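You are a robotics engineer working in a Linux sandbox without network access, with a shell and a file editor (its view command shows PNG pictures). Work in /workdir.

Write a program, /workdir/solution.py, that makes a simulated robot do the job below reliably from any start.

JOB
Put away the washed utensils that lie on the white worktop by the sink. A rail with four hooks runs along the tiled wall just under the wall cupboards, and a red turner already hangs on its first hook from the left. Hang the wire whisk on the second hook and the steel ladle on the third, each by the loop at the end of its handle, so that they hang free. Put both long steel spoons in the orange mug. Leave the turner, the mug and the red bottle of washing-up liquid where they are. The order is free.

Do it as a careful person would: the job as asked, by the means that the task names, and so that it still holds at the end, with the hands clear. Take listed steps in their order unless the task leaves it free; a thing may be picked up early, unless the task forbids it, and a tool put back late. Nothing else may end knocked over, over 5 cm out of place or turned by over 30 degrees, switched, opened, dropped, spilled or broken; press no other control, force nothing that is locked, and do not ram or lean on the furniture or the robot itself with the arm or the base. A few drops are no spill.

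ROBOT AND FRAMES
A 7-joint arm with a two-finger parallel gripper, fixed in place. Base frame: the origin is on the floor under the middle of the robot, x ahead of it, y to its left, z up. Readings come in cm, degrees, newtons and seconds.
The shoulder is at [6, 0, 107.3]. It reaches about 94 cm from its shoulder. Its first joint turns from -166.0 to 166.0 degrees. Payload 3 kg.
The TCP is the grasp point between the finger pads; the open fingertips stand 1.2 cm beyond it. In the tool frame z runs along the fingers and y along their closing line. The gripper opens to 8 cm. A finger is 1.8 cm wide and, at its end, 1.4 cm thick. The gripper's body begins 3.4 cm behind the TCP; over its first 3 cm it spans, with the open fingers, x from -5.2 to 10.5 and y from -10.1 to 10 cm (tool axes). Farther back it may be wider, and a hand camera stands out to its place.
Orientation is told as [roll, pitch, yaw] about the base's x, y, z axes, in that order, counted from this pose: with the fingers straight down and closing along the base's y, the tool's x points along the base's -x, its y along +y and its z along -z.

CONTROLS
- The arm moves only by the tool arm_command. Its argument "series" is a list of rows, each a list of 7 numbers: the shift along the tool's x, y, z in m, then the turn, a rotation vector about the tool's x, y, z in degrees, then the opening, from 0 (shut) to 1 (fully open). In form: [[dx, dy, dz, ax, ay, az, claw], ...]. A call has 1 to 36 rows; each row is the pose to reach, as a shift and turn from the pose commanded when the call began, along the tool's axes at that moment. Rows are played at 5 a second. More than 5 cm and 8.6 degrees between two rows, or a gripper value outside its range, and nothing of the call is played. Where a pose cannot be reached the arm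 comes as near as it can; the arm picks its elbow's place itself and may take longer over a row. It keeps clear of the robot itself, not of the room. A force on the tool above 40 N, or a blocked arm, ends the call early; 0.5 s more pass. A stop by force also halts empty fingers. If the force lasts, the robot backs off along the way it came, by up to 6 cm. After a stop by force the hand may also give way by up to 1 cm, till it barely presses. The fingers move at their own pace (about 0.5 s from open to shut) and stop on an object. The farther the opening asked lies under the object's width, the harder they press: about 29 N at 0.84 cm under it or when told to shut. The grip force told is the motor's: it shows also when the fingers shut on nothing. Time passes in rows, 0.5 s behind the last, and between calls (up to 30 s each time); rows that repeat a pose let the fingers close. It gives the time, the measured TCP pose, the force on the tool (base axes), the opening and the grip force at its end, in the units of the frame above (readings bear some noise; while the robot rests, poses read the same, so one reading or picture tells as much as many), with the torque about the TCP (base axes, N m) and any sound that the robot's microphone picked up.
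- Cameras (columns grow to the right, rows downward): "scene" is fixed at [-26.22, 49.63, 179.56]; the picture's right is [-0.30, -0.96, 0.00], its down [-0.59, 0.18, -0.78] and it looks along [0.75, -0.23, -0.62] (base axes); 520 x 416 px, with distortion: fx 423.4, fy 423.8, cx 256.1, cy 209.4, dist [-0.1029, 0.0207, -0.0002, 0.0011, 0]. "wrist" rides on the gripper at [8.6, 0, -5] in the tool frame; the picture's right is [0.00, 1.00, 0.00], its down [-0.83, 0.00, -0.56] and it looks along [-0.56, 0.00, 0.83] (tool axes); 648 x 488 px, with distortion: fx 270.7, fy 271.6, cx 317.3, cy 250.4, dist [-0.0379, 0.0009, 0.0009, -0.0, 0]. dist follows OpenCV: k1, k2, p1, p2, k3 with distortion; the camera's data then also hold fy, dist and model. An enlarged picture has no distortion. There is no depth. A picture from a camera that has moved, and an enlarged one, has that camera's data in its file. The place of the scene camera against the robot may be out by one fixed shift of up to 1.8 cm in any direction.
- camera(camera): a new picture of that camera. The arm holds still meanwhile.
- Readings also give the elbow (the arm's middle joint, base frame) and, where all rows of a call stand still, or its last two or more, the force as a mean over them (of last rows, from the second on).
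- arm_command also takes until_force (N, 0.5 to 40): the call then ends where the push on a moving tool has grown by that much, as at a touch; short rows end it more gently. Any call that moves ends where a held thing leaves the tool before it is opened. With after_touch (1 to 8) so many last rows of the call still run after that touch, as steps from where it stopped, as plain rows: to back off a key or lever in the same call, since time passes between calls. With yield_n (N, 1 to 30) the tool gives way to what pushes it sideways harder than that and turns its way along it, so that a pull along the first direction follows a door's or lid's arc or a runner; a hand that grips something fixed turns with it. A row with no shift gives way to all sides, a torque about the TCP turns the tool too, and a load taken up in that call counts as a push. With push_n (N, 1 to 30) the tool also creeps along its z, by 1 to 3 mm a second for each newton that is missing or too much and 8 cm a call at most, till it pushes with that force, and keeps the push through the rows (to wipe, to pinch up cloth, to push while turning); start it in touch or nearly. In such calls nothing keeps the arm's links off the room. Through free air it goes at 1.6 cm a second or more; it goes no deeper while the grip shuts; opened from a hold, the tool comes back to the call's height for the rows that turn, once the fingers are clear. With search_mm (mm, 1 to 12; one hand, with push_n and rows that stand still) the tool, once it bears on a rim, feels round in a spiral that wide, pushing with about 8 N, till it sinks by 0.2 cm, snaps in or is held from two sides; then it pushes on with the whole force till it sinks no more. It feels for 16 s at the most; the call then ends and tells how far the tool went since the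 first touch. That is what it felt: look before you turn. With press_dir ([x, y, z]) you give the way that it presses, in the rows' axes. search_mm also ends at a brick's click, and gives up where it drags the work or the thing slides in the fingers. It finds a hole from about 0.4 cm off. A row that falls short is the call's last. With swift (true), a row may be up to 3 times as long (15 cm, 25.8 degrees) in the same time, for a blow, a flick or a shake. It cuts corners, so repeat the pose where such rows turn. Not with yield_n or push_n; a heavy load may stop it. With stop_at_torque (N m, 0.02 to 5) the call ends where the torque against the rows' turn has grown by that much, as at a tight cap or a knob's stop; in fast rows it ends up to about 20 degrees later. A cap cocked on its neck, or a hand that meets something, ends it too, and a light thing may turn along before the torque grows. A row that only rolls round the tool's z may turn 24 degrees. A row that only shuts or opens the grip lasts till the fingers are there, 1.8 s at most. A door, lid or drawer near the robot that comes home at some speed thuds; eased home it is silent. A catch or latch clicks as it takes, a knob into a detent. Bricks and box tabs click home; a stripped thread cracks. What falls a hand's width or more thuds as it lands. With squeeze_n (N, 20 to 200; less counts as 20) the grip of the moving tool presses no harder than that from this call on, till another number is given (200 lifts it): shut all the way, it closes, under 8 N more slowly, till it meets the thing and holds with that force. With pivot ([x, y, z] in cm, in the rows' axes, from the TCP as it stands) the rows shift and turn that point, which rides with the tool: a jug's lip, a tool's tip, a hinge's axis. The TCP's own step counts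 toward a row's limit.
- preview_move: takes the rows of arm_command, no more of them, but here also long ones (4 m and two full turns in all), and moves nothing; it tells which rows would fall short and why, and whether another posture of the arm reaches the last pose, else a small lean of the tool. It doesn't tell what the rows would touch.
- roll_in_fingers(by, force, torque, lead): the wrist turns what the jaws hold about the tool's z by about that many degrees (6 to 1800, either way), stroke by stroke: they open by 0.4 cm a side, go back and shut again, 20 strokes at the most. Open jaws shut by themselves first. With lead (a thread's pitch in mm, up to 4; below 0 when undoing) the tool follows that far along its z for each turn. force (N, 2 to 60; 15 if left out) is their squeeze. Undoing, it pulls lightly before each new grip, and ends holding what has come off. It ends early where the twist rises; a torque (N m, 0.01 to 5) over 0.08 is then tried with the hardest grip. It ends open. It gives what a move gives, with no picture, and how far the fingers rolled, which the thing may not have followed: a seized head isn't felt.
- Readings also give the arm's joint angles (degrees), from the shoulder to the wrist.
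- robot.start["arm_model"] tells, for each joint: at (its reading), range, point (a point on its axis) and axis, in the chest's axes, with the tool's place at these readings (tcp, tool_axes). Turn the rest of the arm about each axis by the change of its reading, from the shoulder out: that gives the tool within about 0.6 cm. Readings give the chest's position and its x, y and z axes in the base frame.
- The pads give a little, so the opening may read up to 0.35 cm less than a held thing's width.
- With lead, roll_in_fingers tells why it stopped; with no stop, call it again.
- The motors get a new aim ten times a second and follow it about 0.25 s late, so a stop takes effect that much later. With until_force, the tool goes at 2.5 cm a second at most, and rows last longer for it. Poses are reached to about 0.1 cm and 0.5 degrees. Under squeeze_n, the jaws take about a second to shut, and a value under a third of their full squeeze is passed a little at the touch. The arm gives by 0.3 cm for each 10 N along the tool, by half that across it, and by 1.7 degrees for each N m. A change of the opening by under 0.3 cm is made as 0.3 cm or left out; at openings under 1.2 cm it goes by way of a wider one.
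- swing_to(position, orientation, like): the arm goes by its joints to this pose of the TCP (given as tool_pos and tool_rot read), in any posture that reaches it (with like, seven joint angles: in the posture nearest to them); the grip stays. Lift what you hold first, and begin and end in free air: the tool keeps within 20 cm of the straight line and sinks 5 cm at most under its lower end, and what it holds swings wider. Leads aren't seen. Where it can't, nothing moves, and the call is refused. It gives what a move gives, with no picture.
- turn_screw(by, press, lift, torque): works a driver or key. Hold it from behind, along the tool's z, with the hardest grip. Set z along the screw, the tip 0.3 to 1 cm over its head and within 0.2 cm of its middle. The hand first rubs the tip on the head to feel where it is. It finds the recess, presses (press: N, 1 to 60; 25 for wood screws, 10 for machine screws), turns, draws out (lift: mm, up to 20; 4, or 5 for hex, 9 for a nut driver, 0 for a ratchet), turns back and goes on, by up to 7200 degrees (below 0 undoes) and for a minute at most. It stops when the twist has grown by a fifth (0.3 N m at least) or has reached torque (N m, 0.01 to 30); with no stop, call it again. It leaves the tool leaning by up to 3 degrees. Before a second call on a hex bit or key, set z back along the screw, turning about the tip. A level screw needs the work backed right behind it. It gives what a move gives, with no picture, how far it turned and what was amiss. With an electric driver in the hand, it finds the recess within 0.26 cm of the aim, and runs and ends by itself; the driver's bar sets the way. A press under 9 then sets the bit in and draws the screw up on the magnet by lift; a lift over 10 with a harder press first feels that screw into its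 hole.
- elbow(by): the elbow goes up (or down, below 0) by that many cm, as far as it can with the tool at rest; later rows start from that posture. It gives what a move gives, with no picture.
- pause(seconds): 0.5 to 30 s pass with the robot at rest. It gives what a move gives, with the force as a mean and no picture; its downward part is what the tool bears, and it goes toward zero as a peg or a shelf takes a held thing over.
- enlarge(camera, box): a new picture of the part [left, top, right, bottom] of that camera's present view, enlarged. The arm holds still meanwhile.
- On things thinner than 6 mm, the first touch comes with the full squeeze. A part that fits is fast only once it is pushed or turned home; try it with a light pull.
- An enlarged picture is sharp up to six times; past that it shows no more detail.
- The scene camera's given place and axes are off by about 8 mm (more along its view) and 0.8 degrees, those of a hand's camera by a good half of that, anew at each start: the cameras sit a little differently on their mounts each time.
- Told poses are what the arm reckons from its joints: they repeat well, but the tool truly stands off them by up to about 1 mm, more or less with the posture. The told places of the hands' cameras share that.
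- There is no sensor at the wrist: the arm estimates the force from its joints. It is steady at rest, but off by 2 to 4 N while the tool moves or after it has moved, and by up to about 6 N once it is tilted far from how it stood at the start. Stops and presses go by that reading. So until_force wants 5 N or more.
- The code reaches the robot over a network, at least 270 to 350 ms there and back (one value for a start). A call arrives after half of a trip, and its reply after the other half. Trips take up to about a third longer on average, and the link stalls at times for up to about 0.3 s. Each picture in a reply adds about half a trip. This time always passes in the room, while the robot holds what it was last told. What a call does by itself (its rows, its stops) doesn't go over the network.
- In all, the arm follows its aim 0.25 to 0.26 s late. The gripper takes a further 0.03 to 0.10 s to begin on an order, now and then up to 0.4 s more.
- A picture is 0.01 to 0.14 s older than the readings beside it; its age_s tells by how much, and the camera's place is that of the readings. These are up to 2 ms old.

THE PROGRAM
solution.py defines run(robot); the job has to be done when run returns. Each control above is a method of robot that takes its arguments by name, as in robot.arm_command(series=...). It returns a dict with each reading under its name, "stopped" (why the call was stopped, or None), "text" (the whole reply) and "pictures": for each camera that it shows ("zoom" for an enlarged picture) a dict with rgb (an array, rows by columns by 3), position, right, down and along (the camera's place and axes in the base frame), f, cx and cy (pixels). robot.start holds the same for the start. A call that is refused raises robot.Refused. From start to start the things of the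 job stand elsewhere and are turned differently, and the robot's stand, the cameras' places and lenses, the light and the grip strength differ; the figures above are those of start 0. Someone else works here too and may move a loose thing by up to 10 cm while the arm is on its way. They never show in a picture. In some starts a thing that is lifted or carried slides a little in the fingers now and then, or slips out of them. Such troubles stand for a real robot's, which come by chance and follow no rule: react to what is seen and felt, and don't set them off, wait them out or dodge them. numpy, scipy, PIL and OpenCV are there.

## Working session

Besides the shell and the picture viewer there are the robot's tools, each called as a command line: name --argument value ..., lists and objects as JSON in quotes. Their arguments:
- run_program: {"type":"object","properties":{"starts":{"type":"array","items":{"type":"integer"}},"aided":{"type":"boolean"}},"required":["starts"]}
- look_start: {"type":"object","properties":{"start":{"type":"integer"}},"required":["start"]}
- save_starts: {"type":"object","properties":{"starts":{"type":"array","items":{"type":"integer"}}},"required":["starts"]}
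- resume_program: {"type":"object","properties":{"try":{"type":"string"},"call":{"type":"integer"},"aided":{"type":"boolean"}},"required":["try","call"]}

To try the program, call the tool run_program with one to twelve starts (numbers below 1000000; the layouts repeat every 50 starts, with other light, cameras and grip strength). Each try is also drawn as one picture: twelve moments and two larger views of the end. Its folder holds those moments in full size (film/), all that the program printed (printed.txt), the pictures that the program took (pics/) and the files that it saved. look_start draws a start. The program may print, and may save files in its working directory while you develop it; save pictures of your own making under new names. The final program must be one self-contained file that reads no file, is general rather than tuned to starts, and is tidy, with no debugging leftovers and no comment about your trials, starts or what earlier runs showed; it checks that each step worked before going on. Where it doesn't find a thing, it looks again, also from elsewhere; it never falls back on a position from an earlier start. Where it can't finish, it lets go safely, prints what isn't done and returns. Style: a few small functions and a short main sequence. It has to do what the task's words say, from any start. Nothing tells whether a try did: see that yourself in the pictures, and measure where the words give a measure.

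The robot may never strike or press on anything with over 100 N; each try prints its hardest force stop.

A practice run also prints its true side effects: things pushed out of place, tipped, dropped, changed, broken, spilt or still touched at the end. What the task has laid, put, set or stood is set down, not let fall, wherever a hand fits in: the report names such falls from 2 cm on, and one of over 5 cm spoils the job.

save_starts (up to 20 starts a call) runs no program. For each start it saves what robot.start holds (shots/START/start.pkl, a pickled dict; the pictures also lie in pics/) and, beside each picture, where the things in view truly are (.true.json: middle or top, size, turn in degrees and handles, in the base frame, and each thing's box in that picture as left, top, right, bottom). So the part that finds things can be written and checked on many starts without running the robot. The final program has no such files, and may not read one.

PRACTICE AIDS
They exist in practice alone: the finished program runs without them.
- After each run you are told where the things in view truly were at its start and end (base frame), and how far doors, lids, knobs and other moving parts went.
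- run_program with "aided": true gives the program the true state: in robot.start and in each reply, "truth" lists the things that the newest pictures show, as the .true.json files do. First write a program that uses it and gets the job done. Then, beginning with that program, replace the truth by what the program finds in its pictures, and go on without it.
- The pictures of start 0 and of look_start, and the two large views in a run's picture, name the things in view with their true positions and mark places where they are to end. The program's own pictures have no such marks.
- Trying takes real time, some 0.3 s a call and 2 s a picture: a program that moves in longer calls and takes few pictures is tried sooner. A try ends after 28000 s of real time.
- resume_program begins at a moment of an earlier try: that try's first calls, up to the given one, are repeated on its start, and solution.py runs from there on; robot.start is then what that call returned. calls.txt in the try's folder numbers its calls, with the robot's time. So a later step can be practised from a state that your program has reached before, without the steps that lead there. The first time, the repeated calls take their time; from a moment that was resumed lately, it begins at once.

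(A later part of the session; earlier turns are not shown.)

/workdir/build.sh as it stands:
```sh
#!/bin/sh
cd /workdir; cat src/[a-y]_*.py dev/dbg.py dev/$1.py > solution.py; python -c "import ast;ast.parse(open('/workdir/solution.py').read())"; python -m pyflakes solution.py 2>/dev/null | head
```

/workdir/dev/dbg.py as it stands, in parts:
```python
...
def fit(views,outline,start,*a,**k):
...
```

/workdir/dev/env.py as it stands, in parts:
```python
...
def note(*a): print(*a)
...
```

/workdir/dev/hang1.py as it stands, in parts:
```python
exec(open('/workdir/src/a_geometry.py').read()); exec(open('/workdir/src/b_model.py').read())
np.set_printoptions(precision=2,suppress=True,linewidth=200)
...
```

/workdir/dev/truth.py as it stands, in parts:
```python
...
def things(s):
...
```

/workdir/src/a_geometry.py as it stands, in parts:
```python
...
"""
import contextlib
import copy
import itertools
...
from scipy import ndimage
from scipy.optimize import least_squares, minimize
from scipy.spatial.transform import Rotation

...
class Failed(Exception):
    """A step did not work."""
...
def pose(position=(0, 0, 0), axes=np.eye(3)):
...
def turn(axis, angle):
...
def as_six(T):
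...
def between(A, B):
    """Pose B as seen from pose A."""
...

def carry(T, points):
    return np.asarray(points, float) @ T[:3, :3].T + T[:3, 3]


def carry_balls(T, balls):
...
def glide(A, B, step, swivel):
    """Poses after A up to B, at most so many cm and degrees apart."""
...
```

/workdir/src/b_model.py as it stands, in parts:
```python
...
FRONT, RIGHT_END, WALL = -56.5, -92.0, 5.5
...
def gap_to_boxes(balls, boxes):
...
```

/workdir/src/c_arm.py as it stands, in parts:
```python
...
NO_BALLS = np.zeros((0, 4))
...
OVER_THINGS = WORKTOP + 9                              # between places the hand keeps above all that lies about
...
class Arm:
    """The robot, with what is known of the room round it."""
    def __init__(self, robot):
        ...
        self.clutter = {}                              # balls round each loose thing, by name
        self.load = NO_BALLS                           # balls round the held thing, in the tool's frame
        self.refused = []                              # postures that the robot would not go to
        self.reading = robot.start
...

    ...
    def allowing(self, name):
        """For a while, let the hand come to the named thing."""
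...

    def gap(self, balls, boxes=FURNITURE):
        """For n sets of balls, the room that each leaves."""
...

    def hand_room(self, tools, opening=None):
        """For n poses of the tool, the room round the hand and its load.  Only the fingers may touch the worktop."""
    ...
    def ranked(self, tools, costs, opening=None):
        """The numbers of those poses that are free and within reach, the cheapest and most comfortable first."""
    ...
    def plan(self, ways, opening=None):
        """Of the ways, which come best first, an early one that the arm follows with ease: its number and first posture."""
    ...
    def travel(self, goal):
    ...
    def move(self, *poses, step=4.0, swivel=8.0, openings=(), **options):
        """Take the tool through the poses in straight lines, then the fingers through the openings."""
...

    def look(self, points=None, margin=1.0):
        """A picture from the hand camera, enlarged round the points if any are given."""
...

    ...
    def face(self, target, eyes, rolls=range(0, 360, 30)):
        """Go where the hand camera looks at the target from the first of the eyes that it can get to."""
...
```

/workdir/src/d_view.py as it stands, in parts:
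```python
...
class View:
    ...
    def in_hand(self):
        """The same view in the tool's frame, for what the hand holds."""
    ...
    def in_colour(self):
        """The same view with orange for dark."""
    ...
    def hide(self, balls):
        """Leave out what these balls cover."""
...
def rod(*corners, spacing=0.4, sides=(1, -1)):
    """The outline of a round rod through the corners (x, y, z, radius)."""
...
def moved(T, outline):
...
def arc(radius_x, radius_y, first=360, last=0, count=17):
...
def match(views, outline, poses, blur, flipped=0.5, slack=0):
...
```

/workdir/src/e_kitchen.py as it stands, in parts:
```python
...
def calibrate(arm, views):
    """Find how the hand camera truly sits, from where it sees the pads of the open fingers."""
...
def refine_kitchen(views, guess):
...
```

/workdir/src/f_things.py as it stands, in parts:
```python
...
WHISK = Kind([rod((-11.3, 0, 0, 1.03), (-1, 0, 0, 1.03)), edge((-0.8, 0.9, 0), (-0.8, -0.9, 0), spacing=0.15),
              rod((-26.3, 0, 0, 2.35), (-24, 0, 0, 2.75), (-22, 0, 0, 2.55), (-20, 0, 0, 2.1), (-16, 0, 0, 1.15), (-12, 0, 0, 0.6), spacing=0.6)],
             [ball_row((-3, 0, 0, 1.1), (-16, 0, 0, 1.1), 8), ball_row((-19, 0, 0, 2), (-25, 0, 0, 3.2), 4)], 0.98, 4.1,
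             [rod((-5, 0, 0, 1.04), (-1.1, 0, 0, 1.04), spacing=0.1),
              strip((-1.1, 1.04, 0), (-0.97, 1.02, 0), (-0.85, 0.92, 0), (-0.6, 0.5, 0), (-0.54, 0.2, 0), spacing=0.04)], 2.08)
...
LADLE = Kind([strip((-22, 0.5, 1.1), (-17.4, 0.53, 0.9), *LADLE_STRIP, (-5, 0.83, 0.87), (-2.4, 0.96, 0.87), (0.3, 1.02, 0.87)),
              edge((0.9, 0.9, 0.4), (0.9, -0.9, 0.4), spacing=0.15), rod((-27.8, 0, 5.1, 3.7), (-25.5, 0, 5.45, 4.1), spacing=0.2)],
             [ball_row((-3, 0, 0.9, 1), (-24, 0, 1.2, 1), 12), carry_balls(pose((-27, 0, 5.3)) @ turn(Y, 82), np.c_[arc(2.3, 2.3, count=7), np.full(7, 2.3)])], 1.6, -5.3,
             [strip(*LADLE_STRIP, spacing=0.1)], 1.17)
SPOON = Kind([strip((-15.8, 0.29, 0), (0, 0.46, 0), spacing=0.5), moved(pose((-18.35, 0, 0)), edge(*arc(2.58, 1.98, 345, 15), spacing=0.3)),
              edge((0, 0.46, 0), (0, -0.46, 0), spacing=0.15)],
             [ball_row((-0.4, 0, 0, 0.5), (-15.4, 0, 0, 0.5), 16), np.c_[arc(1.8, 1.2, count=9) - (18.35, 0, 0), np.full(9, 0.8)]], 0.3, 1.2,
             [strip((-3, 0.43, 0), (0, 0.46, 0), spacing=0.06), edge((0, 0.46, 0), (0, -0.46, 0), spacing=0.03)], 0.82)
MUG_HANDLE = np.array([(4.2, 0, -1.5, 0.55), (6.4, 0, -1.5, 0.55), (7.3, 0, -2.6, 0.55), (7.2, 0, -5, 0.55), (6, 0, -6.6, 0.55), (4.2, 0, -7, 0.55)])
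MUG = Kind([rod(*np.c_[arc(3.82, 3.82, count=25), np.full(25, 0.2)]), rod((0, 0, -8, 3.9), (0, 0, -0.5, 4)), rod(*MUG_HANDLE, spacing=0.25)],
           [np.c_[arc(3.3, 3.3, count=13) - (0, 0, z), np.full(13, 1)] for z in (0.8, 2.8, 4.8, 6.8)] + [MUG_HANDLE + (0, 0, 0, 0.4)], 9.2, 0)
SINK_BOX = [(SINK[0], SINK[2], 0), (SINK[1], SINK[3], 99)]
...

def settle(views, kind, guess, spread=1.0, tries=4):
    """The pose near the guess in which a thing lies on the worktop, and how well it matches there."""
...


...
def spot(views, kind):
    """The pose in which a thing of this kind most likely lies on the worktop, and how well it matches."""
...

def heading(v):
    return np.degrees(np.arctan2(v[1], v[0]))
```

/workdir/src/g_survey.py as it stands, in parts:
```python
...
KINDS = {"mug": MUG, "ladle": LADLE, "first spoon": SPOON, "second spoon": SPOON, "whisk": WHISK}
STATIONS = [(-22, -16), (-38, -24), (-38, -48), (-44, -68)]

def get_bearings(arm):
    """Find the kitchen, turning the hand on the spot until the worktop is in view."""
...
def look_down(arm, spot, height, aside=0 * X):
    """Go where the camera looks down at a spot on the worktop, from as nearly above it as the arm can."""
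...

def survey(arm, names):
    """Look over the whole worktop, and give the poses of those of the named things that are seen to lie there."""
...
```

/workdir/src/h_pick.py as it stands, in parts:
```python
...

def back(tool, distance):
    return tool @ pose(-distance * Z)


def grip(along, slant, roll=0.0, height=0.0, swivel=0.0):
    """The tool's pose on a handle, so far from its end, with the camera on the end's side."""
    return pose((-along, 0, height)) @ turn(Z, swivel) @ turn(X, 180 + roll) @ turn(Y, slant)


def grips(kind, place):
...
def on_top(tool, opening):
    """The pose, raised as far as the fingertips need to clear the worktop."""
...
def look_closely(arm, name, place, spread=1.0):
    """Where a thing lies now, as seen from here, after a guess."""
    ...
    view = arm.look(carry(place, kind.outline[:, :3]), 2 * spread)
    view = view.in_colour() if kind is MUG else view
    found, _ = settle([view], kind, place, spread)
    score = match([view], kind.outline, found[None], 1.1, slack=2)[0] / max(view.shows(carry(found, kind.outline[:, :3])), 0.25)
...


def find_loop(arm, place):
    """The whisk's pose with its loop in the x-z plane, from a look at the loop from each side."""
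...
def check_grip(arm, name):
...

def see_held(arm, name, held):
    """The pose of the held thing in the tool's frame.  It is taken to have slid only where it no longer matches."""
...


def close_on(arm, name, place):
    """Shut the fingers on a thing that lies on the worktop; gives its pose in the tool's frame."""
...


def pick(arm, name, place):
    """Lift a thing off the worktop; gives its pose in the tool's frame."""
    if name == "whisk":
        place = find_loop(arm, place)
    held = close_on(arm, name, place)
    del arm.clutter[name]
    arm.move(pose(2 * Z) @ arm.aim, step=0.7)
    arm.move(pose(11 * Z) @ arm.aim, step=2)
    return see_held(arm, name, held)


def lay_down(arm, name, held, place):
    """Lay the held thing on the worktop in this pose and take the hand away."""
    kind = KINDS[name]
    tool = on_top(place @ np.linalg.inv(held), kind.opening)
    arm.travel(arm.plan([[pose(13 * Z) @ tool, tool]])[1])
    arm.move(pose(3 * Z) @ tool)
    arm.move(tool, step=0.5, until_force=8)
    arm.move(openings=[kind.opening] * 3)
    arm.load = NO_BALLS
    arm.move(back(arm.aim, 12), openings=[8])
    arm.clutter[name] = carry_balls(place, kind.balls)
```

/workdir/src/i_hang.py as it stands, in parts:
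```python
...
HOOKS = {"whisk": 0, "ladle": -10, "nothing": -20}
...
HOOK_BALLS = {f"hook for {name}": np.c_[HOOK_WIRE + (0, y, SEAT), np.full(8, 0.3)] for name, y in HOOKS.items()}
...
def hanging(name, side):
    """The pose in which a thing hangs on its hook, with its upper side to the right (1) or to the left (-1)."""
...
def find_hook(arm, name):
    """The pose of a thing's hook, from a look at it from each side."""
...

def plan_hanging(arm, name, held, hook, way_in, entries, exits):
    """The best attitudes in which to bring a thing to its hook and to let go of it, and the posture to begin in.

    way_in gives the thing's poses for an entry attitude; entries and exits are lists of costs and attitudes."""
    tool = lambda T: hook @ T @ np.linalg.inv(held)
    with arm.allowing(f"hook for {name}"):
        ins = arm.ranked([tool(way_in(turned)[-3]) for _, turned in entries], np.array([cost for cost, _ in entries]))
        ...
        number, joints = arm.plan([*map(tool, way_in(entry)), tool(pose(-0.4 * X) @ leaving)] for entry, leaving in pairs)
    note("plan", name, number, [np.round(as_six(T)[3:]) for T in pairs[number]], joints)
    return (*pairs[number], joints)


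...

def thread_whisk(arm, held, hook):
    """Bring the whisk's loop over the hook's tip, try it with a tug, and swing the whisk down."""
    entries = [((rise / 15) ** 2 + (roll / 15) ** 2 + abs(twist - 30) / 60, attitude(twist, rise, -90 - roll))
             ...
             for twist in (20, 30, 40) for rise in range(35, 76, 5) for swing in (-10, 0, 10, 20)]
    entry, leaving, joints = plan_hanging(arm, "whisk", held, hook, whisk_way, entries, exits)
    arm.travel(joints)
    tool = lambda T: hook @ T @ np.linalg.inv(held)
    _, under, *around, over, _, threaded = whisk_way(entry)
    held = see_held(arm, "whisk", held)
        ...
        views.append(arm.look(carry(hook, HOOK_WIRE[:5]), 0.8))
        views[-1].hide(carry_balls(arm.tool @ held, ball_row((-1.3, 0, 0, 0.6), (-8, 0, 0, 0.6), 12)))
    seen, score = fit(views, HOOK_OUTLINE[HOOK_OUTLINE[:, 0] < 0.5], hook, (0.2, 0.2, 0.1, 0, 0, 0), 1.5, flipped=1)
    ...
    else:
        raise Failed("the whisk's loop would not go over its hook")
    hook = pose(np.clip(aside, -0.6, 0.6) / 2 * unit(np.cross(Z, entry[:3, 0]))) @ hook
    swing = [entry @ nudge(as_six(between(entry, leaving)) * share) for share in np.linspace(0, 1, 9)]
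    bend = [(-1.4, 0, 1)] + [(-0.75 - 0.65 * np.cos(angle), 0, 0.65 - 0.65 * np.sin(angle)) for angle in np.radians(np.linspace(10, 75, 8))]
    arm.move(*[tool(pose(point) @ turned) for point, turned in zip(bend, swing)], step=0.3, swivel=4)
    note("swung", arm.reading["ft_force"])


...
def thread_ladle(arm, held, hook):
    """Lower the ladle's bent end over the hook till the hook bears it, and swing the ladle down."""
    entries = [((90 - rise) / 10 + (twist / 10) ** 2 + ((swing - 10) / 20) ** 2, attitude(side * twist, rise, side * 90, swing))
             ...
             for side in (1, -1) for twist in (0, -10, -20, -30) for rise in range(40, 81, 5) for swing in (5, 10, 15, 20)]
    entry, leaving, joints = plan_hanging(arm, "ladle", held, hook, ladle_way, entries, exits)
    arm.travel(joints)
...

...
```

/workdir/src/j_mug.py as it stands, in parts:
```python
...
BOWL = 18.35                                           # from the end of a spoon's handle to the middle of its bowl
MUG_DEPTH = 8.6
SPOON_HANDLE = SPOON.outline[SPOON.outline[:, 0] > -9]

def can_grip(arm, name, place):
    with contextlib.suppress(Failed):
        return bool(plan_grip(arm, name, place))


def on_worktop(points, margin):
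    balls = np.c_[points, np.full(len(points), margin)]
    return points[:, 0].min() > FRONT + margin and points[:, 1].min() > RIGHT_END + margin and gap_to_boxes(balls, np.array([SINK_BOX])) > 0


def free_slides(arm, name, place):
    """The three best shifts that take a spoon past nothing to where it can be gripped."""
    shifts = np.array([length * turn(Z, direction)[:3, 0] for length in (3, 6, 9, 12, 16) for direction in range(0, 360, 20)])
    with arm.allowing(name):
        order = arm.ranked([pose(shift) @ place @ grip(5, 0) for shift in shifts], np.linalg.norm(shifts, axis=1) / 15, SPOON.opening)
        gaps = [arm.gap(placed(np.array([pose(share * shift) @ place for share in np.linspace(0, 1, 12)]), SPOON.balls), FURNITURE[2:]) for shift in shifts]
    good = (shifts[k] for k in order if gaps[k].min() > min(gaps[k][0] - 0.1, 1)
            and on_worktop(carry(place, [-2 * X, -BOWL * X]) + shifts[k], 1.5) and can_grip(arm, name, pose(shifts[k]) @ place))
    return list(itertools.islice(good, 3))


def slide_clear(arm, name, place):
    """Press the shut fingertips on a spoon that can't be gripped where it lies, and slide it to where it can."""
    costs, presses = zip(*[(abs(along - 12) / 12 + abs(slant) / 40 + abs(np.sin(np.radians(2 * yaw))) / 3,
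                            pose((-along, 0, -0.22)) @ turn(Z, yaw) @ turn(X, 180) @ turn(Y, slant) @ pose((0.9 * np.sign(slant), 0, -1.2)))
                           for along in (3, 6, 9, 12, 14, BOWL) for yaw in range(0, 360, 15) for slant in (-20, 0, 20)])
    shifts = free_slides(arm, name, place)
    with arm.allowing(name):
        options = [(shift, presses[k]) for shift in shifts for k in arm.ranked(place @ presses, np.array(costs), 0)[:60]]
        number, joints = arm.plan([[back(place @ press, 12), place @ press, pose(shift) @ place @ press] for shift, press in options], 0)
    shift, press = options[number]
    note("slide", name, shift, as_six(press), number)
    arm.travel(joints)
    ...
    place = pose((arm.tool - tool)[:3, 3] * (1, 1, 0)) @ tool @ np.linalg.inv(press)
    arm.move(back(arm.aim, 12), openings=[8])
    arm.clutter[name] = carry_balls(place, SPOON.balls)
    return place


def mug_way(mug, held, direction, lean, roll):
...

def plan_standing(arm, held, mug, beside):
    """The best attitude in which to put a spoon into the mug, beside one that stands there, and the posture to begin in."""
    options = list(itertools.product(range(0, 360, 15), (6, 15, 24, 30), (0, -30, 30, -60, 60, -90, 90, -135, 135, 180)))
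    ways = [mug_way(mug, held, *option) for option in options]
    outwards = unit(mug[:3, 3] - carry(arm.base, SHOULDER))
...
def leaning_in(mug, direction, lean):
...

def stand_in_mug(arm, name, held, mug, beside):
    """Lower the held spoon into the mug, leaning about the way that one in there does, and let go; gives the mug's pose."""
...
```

View /workdir/v/a.png

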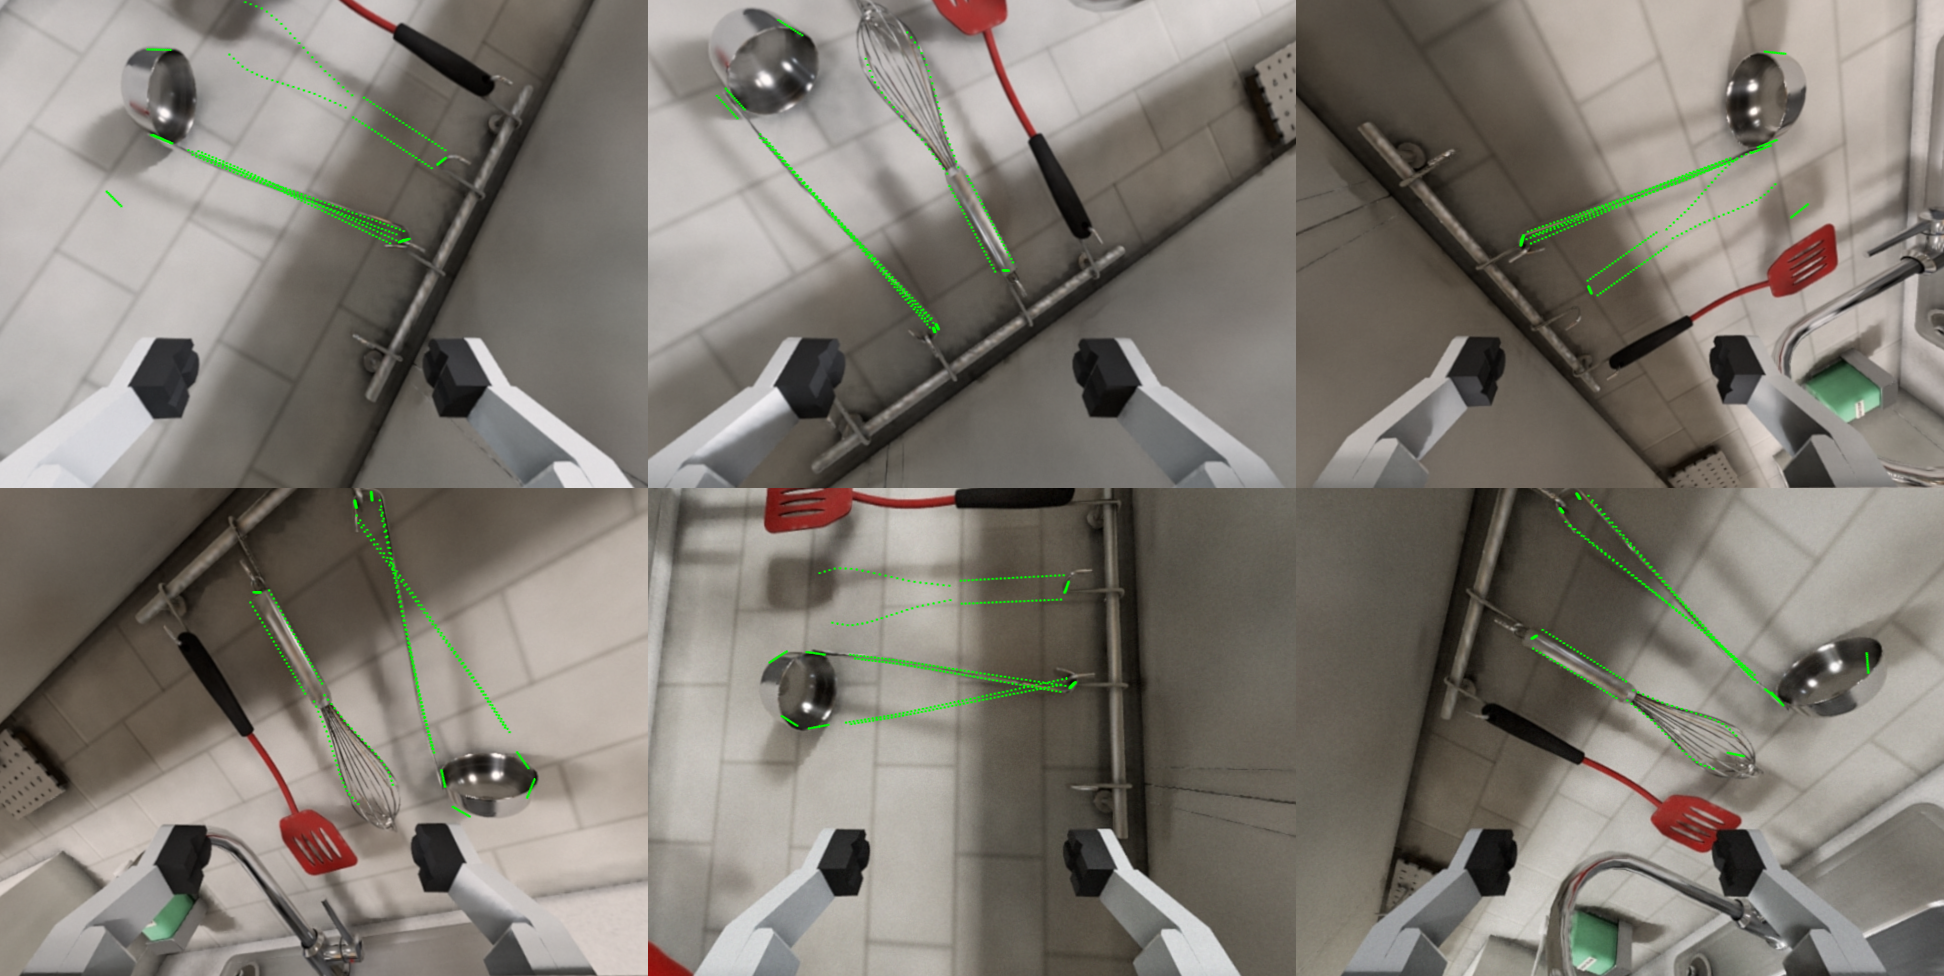

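```bash
cd /workdir && cp -r src /tmp/src_bak1 && python - <<'E'
import re
def edit(f,pairs):
    s=open(f).read()
    for a,b in pairs:
        assert a in s,(f,a)
        s=s.replace(a,b)
    open(f,'w').write(s)
edit('src/a_geometry.py',[("from scipy.optimize import least_squares, minimize\n",""),("import contextlib\n","import collections\nimport contextlib\n")])
edit('src/c_arm.py',[("""        self.load = NO_BALLS                           # balls round the held thing, in the tool's frame
""","""        self.holding, self.held = None, np.eye(4)      # the name of the held thing and its pose in the tool's frame
        self.load = NO_BALLS                           # balls round it, in the same frame
"""),
("""    def gap(self, balls""","""    def tool_for(self, place):
        \"\"\"The tool's pose that puts the held thing in this one.\"\"\"
        return place @ np.linalg.inv(self.held)

    def gap(self, balls"""),
("""    def look(self, points""","""    def release(self, openings, distance):
        \"\"\"Open the fingers step by step, draw the hand straight back and open it fully.\"\"\"
        self.move(openings=openings)
        self.holding, self.load = None, NO_BALLS
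        self.move(back(self.aim, distance), step=1.5, openings=[8, 8])

    def look(self, points""")])
edit('src/a_geometry.py',[("def carry(T, points):","""def back(tool, distance):
    return tool @ pose(-distance * Z)


def heading(v):
    return np.degrees(np.arctan2(v[1], v[0]))


def carry(T, points):""")])
edit('src/f_things.py',[("""

def heading(v):
    return np.degrees(np.arctan2(v[1], v[0]))
""",""),
("rod(*np.c_[arc(3.82, 3.82, count=25), np.full(25, 0.2)])","rod(*np.c_[arc(3.88, 3.88, count=49), np.full(49, 0.18)], spacing=0.2)"),
("[MUG_HANDLE + (0, 0, 0, 0.4)], 9.2, 0)","[MUG_HANDLE + (0, 0, 0, 0.4)], 9.3, 0)"),
("def settle(","""def on_worktop(points, margin):
    balls = np.c_[points, np.full(len(points), margin)]
    return points[:, 0].min() > FRONT + margin and points[:, 1].min() > RIGHT_END + margin and gap_to_boxes(balls, np.array([SINK_BOX])) > 0


def settle(""")])
s=open('src/h_pick.py').read()
s=s.replace('''def back(tool, distance):
    return tool @ pose(-distance * Z)


''','')
s=s.replace('''    view = view.in_colour() if kind is MUG else view
''','''    if arm.holding:
        view.hide(carry_balls(arm.tool @ arm.held, KINDS[arm.holding].balls))
    view = view.in_colour() if kind is MUG else view
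''')
a=s.index("def see_held"); b=s.index("def close_on")
s=s[:a]+'''def see_held(arm):
    """Bring the held thing's pose up to date.  It is taken to have slid only where it no longer matches."""
    name, held, kind = arm.holding, arm.held, KINDS[arm.holding]
    check_grip(arm, name)
    view = arm.look(carry(arm.tool @ held, kind.end[:, :3]), 1).in_hand()
    facing = held @ turn(X, np.degrees(np.arctan(held[1, 2] / held[1, 1])))
    pinch = facing @ pose(np.linalg.inv(facing)[:3, 3])
    outline = moved(between(pinch, facing), kind.end)
    for spread, needed in (((0.03, 0.06, 0, 0, 0, 0.4), 0.62), ((0.5 * (kind is not LADLE), 0.06, 0.15, 0, 5, 0.4), 0.5)):
        found, score = fit([view], outline, pinch, spread, 1.2, flipped=1)
        note("held", name, score, as_six(between(pinch, found)), arm.width, view.index)
        if score > needed:
            return take_hold(arm, name, found @ between(pinch, held))
    raise Failed(f"the {name} has shifted in the fingers")


def take_hold(arm, name, held):
    balls = KINDS[name].balls
    arm.holding, arm.held, arm.load = name, held, carry_balls(held, balls[balls[:, 0] < -5])


'''+s[b:]
a=s.index("def pick(")
s=s[:a]+'''def pick(arm, name, place):
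    """Lift a thing off the worktop."""
    if name == "whisk":
        place = find_loop(arm, place)
    take_hold(arm, name, close_on(arm, name, place))
    del arm.clutter[name]
    arm.move(pose(2 * Z) @ arm.aim, step=0.7)
    arm.move(pose(11 * Z) @ arm.aim, step=2)
    see_held(arm)


def lay_down(arm):
    """Lay the held thing on a free part of the worktop; the whisk with its loop as upright as the hand can turn it."""
    name, kind = arm.holding, KINDS[arm.holding]
    options = [(np.hypot(x + 35, y + 26) / 10 + abs(yaw) / 90 + abs(roll) / 6,
                pose((x, y, kind.height)) @ turn(Z, yaw) @ pose(13 * X) @ kind.lying @ turn(X, roll))
               for x in range(-45, -24, 5) for y in range(-56, -13, 6) for yaw in (0, 90, -90, 180)
               for roll in (range(-90, 90, 6) if kind is WHISK else [0])]
    costs, places = zip(*[(cost, place) for cost, place in options if on_worktop(carry(place, kind.balls[:, :3]), 4)])
    tools = [on_top(arm.tool_for(place), kind.opening) for place in places]
    order = [k for k in arm.ranked(tools, np.array(costs), kind.opening) if tools[k][2, 2] < -0.5]
    number, joints = arm.plan([[pose(13 * Z) @ tools[k], tools[k]] for k in order], kind.opening)
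    note("lay down", name, as_six(places[order[number]]))
    arm.travel(joints)
    arm.move(pose(5 * Z) @ tools[order[number]])
    arm.move(tools[order[number]], step=0.4, until_force=12)
    arm.clutter[name] = carry_balls(places[order[number]], kind.balls)
    arm.release([kind.opening] * 3, 11)


def free_hand(arm):
    """Lay down what the hand may hold, and open it clear of things."""
    arm.move(openings=[arm.opening] * 2)
    if arm.holding and arm.width > 0.12:
        lay_down(arm)
    elif arm.opening < 8:
        arm.holding, arm.load = None, NO_BALLS
        rooms = arm.hand_room(np.array([back(arm.aim, distance) for distance in range(9)]), 8)
        arm.release([min(8, arm.width + 1.2)] * 2, np.minimum(rooms, 3).argmax() if arm.aim[2, 3] > OVER_THINGS else 9)
'''
open('src/h_pick.py','w').write(s)

s=open('src/i_hang.py').read()
s=s.replace("def plan_hanging(arm, name, held, hook,","def plan_hanging(arm, hook,").replace('with arm.allowing(f"hook for {name}"):','with arm.allowing(f"hook for {arm.holding}"):').replace('note("plan", name,','note("plan",')
s=s.replace("tool = lambda T: hook @ T @ np.linalg.inv(held)","tool = lambda T: arm.tool_for(hook @ T)")
s=s.replace('plan_hanging(arm, "whisk", held, hook','plan_hanging(arm, hook').replace('plan_hanging(arm, "ladle", held, hook','plan_hanging(arm, hook')
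s=re.sub(r'held = see_held\(arm, "\w+", held\)','see_held(arm)',s)
s=s.replace("arm.tool @ held","arm.tool @ arm.held").replace("(arm, held, hook)","(arm, hook)")
s=s.replace("    _, under, *around, over, _, threaded","    near, under, *around, over, _, threaded")
s=s.replace('''    else:
        raise Failed("the whisk's loop would''','''    else:
        arm.move(*map(tool, (over, *around[::-1], near)), step=1.5)
        raise Failed("the whisk's loop would''')
s=s.replace('''    """Bring the whisk's loop over the hook's tip, try it with a tug, and swing the whisk down."""''','''    """Bring the whisk's loop over the hook's tip and try it with a tug; gives the tool's way to swing it down."""''')
s=s.replace('''    arm.move(*[tool(pose(point) @ turned) for point, turned in zip(bend, swing)], step=0.3, swivel=4)
    note("swung", arm.reading["ft_force"])
''','''    return [tool(pose(point) @ turned) for point, turned in zip(bend, swing)]
''')
s=s.replace('''till the hook bears it, and swing the ladle down."""''','''till the hook bears it; gives the tool's way to swing it down."""''')
a=s.index('''    see_held(arm)
    arch = carry(np.linalg.inv(hook) @ arm.tool @ arm.held, 0.75 * X) + 0.2''')
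s=s[:a]+'''    with contextlib.suppress(Failed):
        see_held(arm)
    arch = carry(np.linalg.inv(hook) @ arm.tool @ arm.held, 0.75 * X) + 0.2 * Z
    return [tool(pose(arch) @ T @ pose(-0.75 * X)) for T in [entry, *glide(entry, leaving, 1, 3)]]


def hang(arm, hook):
    """Hang the held thing on its hook and take the hand away; gives the pose in which it should hang."""
    name = arm.holding
    way = (thread_whisk if name == "whisk" else thread_ladle)(arm, hook)
    with contextlib.suppress(Failed):                  # on the hook as it is, it may as well swing down by itself
        arm.move(*way, step=0.5, swivel=4)
    note("swung", arm.reading["ft_force"], arm.reading["stopped"])
    place = hook @ hanging(name, -np.sign((arm.tool @ arm.held)[1, 2]))
    arm.clutter[name] = carry_balls(place, KINDS[name].balls)
    arm.release([*np.arange(arm.width + 0.3, 8, 0.35), 8], 6)
    return place


def see_hanging(arm, name, place):
    """Whether a thing hangs on its hook, by a look from the front or else from a side."""
    kind, middle = KINDS[name], carry(place, -12 * X)
    for aside in (10, -10):
        arm.face(middle, [middle + (-ahead, aside * place[1, 2], 0) for ahead in (30, 35, 40)])
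        view = arm.look(carry(place, kind.outline[:, :3]), 2)
        found, score = fit([view], kind.outline, place, (0.3, 0.5, 0.5, 0, 2, 2), flipped=1)
        note("hangs", name, score, as_six(between(place, found)), view.index)
        if score > 0.45:
            return True
    return False
'''
open('src/i_hang.py','w').write(s)

s=open('src/j_mug.py').read()
a=s.index("def on_worktop"); b=s.index("def free_slides"); s=s[:a]+s[b:]
s=s.replace("SPOON.outline[:, 0] > -9]","SPOON.outline[:, 0] > -14]").replace("MUG_DEPTH = 8.6","MUG_DEPTH = 8.7")
s=s.replace("def plan_standing(arm, held, mug, beside)","def plan_standing(arm, mug, beside)").replace("[mug_way(mug, held, *option) for","[mug_way(mug, arm.held, *option) for")
s=s.replace("    arm.move(back(arm.aim, 12), openings=[8])\n    arm.clutter[name] = carry_balls(place, SPOON.balls)\n","    arm.clutter[name] = carry_balls(place, SPOON.balls)\n    arm.move(back(arm.aim, 12), openings=[8])\n")
a=s.index("def stand_in_mug")
s=s[:a]+'''def stand_in_mug(arm, mug, beside):
    """Lower the held spoon into the mug and take the hand away; gives the mug's pose."""
    name = arm.holding
    option, joints = plan_standing(arm, mug, beside)
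    arm.travel(joints)
    see_held(arm)
    mug = look_closely(arm, "mug", mug)
    looking, above, inside, bottom, _ = mug_way(mug, arm.held, *option)
    arm.move(above)
    arm.move(inside, bottom, step=0.4, until_force=10)
    note("lowered", (arm.tool - bottom)[2, 3], arm.reading["ft_force"], arm.reading["stopped"], arm.width)
    if (arm.tool - bottom)[2, 3] > 2.5:
        arm.move(above, looking, step=1.5)
        raise Failed(f"the {name} would not go into the mug")
    check_grip(arm, name)
    arm.clutter[name] = carry_balls(leaning_in(mug, option[0], 36), SPOON.balls)
    arm.release((1.4, 2, 3, 3, 3), 6)
    return mug


def see_standing(arm, mug):
    """The pose of a spoon that stands in the mug, if one is seen there from above or else from a side."""
    poses = np.array([leaning_in(mug, direction, lean) for direction in range(0, 360, 2) for lean in (28, 32, 36, 40)])
    for aside in (0, 10):
        look_down(arm, mug[:3, 3], 38, aside * Y)
        view = arm.look(mug[:3, 3] + 4 * Z, 10)
        guess = poses[match([view], SPOON_HANDLE, poses, 1.5, 1, 6).argmax()]
        place, score = fit([view], SPOON_HANDLE, guess, (0.3, 0.4, 0.3, 0, 2, 2), flipped=1)
        note("stands", score, heading(place[:3, 0]), as_six(between(guess, place)), view.index)
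        if score > 0.5:
            return place
    return None
'''
open('src/j_mug.py','w').write(s)

s=open('src/g_survey.py').read()
s=s.replace("STATIONS = [(-22, -16), (-38, -24), (-38, -48), (-44, -68)]","""SURVEYS = [[(-22, -16, -12, 3), (-38, -24, -12, 3), (-38, -48, -12, 3), (-44, -68, -8, 3)],       # spots, and how far aside to look from
           [(-16, -12, -20, -8), (-18, -32, -16, 8), (-42, -18, 0, -8), (-42, -42, 0, 10), (-42, -62, -14, 12)]]""")
a=s.index("def survey(")
s=s[:a]+'''def survey(arm, names, stations):
    """Look over the whole worktop, and give the poses of those of the named things that are seen to lie there."""
    views = []
    for station in stations:
        look_down(arm, station, 42, (*station[2:], 0))
        views.append(arm.look())
    calibrate(arm, views)
    arm.base = np.linalg.inv(refine_kitchen(views, np.eye(4))[0]) @ arm.base
    places = {}
    for name in names:
        kind = KINDS[name]
        place, score = spot([view.in_colour() for view in views] if kind is MUG else views, kind)
        note("spot", name, score, place[:2, 3], heading(place[:3, 0]))
        if score > 0.4:
            places[name], arm.clutter[name] = place, carry_balls(place, kind.balls)
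            for view in views:
                view.hide(arm.clutter[name])
    return places
'''
open('src/g_survey.py','w').write(s)
E
cat > src/k_job.py <<'E'


# ---------------------------------------------------------------- the job

JOB = ["ladle", "whisk", "first spoon", "second spoon"]
ROUNDS = 12


def put_on_hook(arm, name, places, stowed):
    hook = find_hook(arm, name)
    pick(arm, name, places.pop(name))
    stowed[name] = hang(arm, hook)
    if not see_hanging(arm, name, stowed[name]):
        raise Failed(f"the {name} is not on its hook")


def put_in_mug(arm, name, places, stowed):
    if "mug" not in places:
        raise Failed("the mug was not seen")
    if not can_grip(arm, name, places[name]):
        places[name] = slide_clear(arm, name, places[name])
    pick(arm, name, places.pop(name))
    beside = next((place for other, place in stowed.items() if "spoon" in other), None)
    places["mug"] = stand_in_mug(arm, places["mug"], beside)
    stowed[name] = leaning_in(places["mug"], heading(arm.clutter[name][0, :3] - places["mug"][:3, 3]), 36)
    place = see_standing(arm, places["mug"])
    if place is None:
        raise Failed(f"the {name} is not in the mug")
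    stowed[name], arm.clutter[name] = place, carry_balls(place, SPOON.balls)


def take_stock(arm, stowed, stations):
    """Gives the poses of what lies on the worktop, and strikes from 'stowed' what is not seen in its place."""
    places = survey(arm, sorted(KINDS, key=lambda name: name in stowed), stations)
    for name in list(stowed):
        if name in places or name in HOOKS and len(stowed) == len(JOB) and not see_hanging(arm, name, stowed[name]):
            del stowed[name]
    return places


def work_through(arm, places, stowed, tries):
    """Put away what lies about.  What has failed often comes last, and of the spoons the freer one comes first."""
    while names := [name for name in JOB if name in places]:
        name = min(names, key=lambda name: (tries[name] // 3, name not in HOOKS and 1 + (not can_grip(arm, name, places[name]))))
        tries[name] += 1
        (put_on_hook if name in HOOKS else put_in_mug)(arm, name, places, stowed)


def run(robot):
    arm, stowed, tries = Arm(robot), {}, collections.Counter()
    for rounds_left in reversed(range(ROUNDS)):
        try:
            if not arm.clutter:
                get_bearings(arm)
                arm.clutter.update(HOOK_BALLS)
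            free_hand(arm)
            places = take_stock(arm, stowed, SURVEYS[(ROUNDS - 1 - rounds_left) % 2])
            if len(stowed) == len(JOB) or not rounds_left:
                break
            work_through(arm, places, stowed, tries)
        except (Failed, robot.Refused) as trouble:
            note("FAILED", trouble)
            print("Trouble:", trouble)
    left = [name for name in JOB if name not in stowed]
    print("Not put away: " + ", ".join(left) if left else "All is put away.")
E
: > dev/full.py; ./build.sh full; grep -n "held" src/i_hang.py | head -30
```

```text
67:    see_held(arm)
72:        views[-1].hide(carry_balls(arm.tool @ arm.held, ball_row((-1.3, 0, 0, 0.6), (-8, 0, 0, 0.6), 12)))
77:        see_held(arm)
81:        note("lowered", aside, (arm.tool @ arm.held)[:3, 3] - hook[:3, 3], arm.reading["ft_force"], arm.reading["stopped"])
84:            note("tug", (arm.tool @ arm.held)[:3, 3] - hook[:3, 3], arm.reading["ft_force"], arm.reading["stopped"])
116:        see_held(arm)
120:        arch = carry(np.linalg.inv(hook) @ arm.tool @ arm.held, 0.75 * X)
128:        see_held(arm)
129:    arch = carry(np.linalg.inv(hook) @ arm.tool @ arm.held, 0.75 * X) + 0.2 * Z
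134:    """Hang the held thing on its hook and take the hand away; gives the pose in which it should hang."""
140:    place = hook @ hanging(name, -np.sign((arm.tool @ arm.held)[1, 2]))
```

```bash
cd /workdir && python - <<'E'
s=open('src/k_job.py').read()
a=s.index("    places[\"mug\"] = stand_in_mug"); b=s.index("def work_through")
s=s[:a]+'''    places["mug"], stowed[name] = stand_in_mug(arm, places["mug"], beside)
    place = see_standing(arm, stowed[name], places["mug"])
    if place is None:
        raise Failed(f"the {name} is not in the mug")
    stowed[name], arm.clutter[name] = place, carry_balls(place, SPOON.balls)


def take_stock(arm, stowed, stations):
    """Gives the poses of what lies on the worktop.  What lies there, or at the last is not seen in its place, is not stowed."""
    places = survey(arm, sorted(KINDS, key=lambda name: name in stowed), stations)
    amiss = [name for name in stowed if name in places]
    if len(stowed) == len(JOB) and not amiss:
        amiss = [name for name in ("ladle", "whisk") if not see_hanging(arm, name, stowed[name])]
        if "mug" not in places or see_standing(arm, places["mug"]) is None:
            amiss += ["first spoon", "second spoon"]
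    for name in amiss:
        del stowed[name]
    return places


'''+s[b:]
s=s.replace("see_standing(arm, stowed[name], places[\"mug\"])","see_standing(arm, places[\"mug\"])")
open('src/k_job.py','w').write(s)
s=open('src/j_mug.py').read()
s=s.replace('''gives the mug's pose."""''','''gives the poses of the mug and the spoon."""''')
s=s.replace('''    arm.clutter[name] = carry_balls(leaning_in(mug, option[0], 36), SPOON.balls)
    arm.release((1.4, 2, 3, 3, 3), 6)
    return mug
''','''    place = leaning_in(mug, option[0], 36)
    arm.clutter[name] = carry_balls(place, SPOON.balls)
    arm.release((1.4, 2, 3, 3, 3), 6)
    return mug, place
''')
open('src/j_mug.py','w').write(s)
E
./build.sh full
```

```text
(no output)
```

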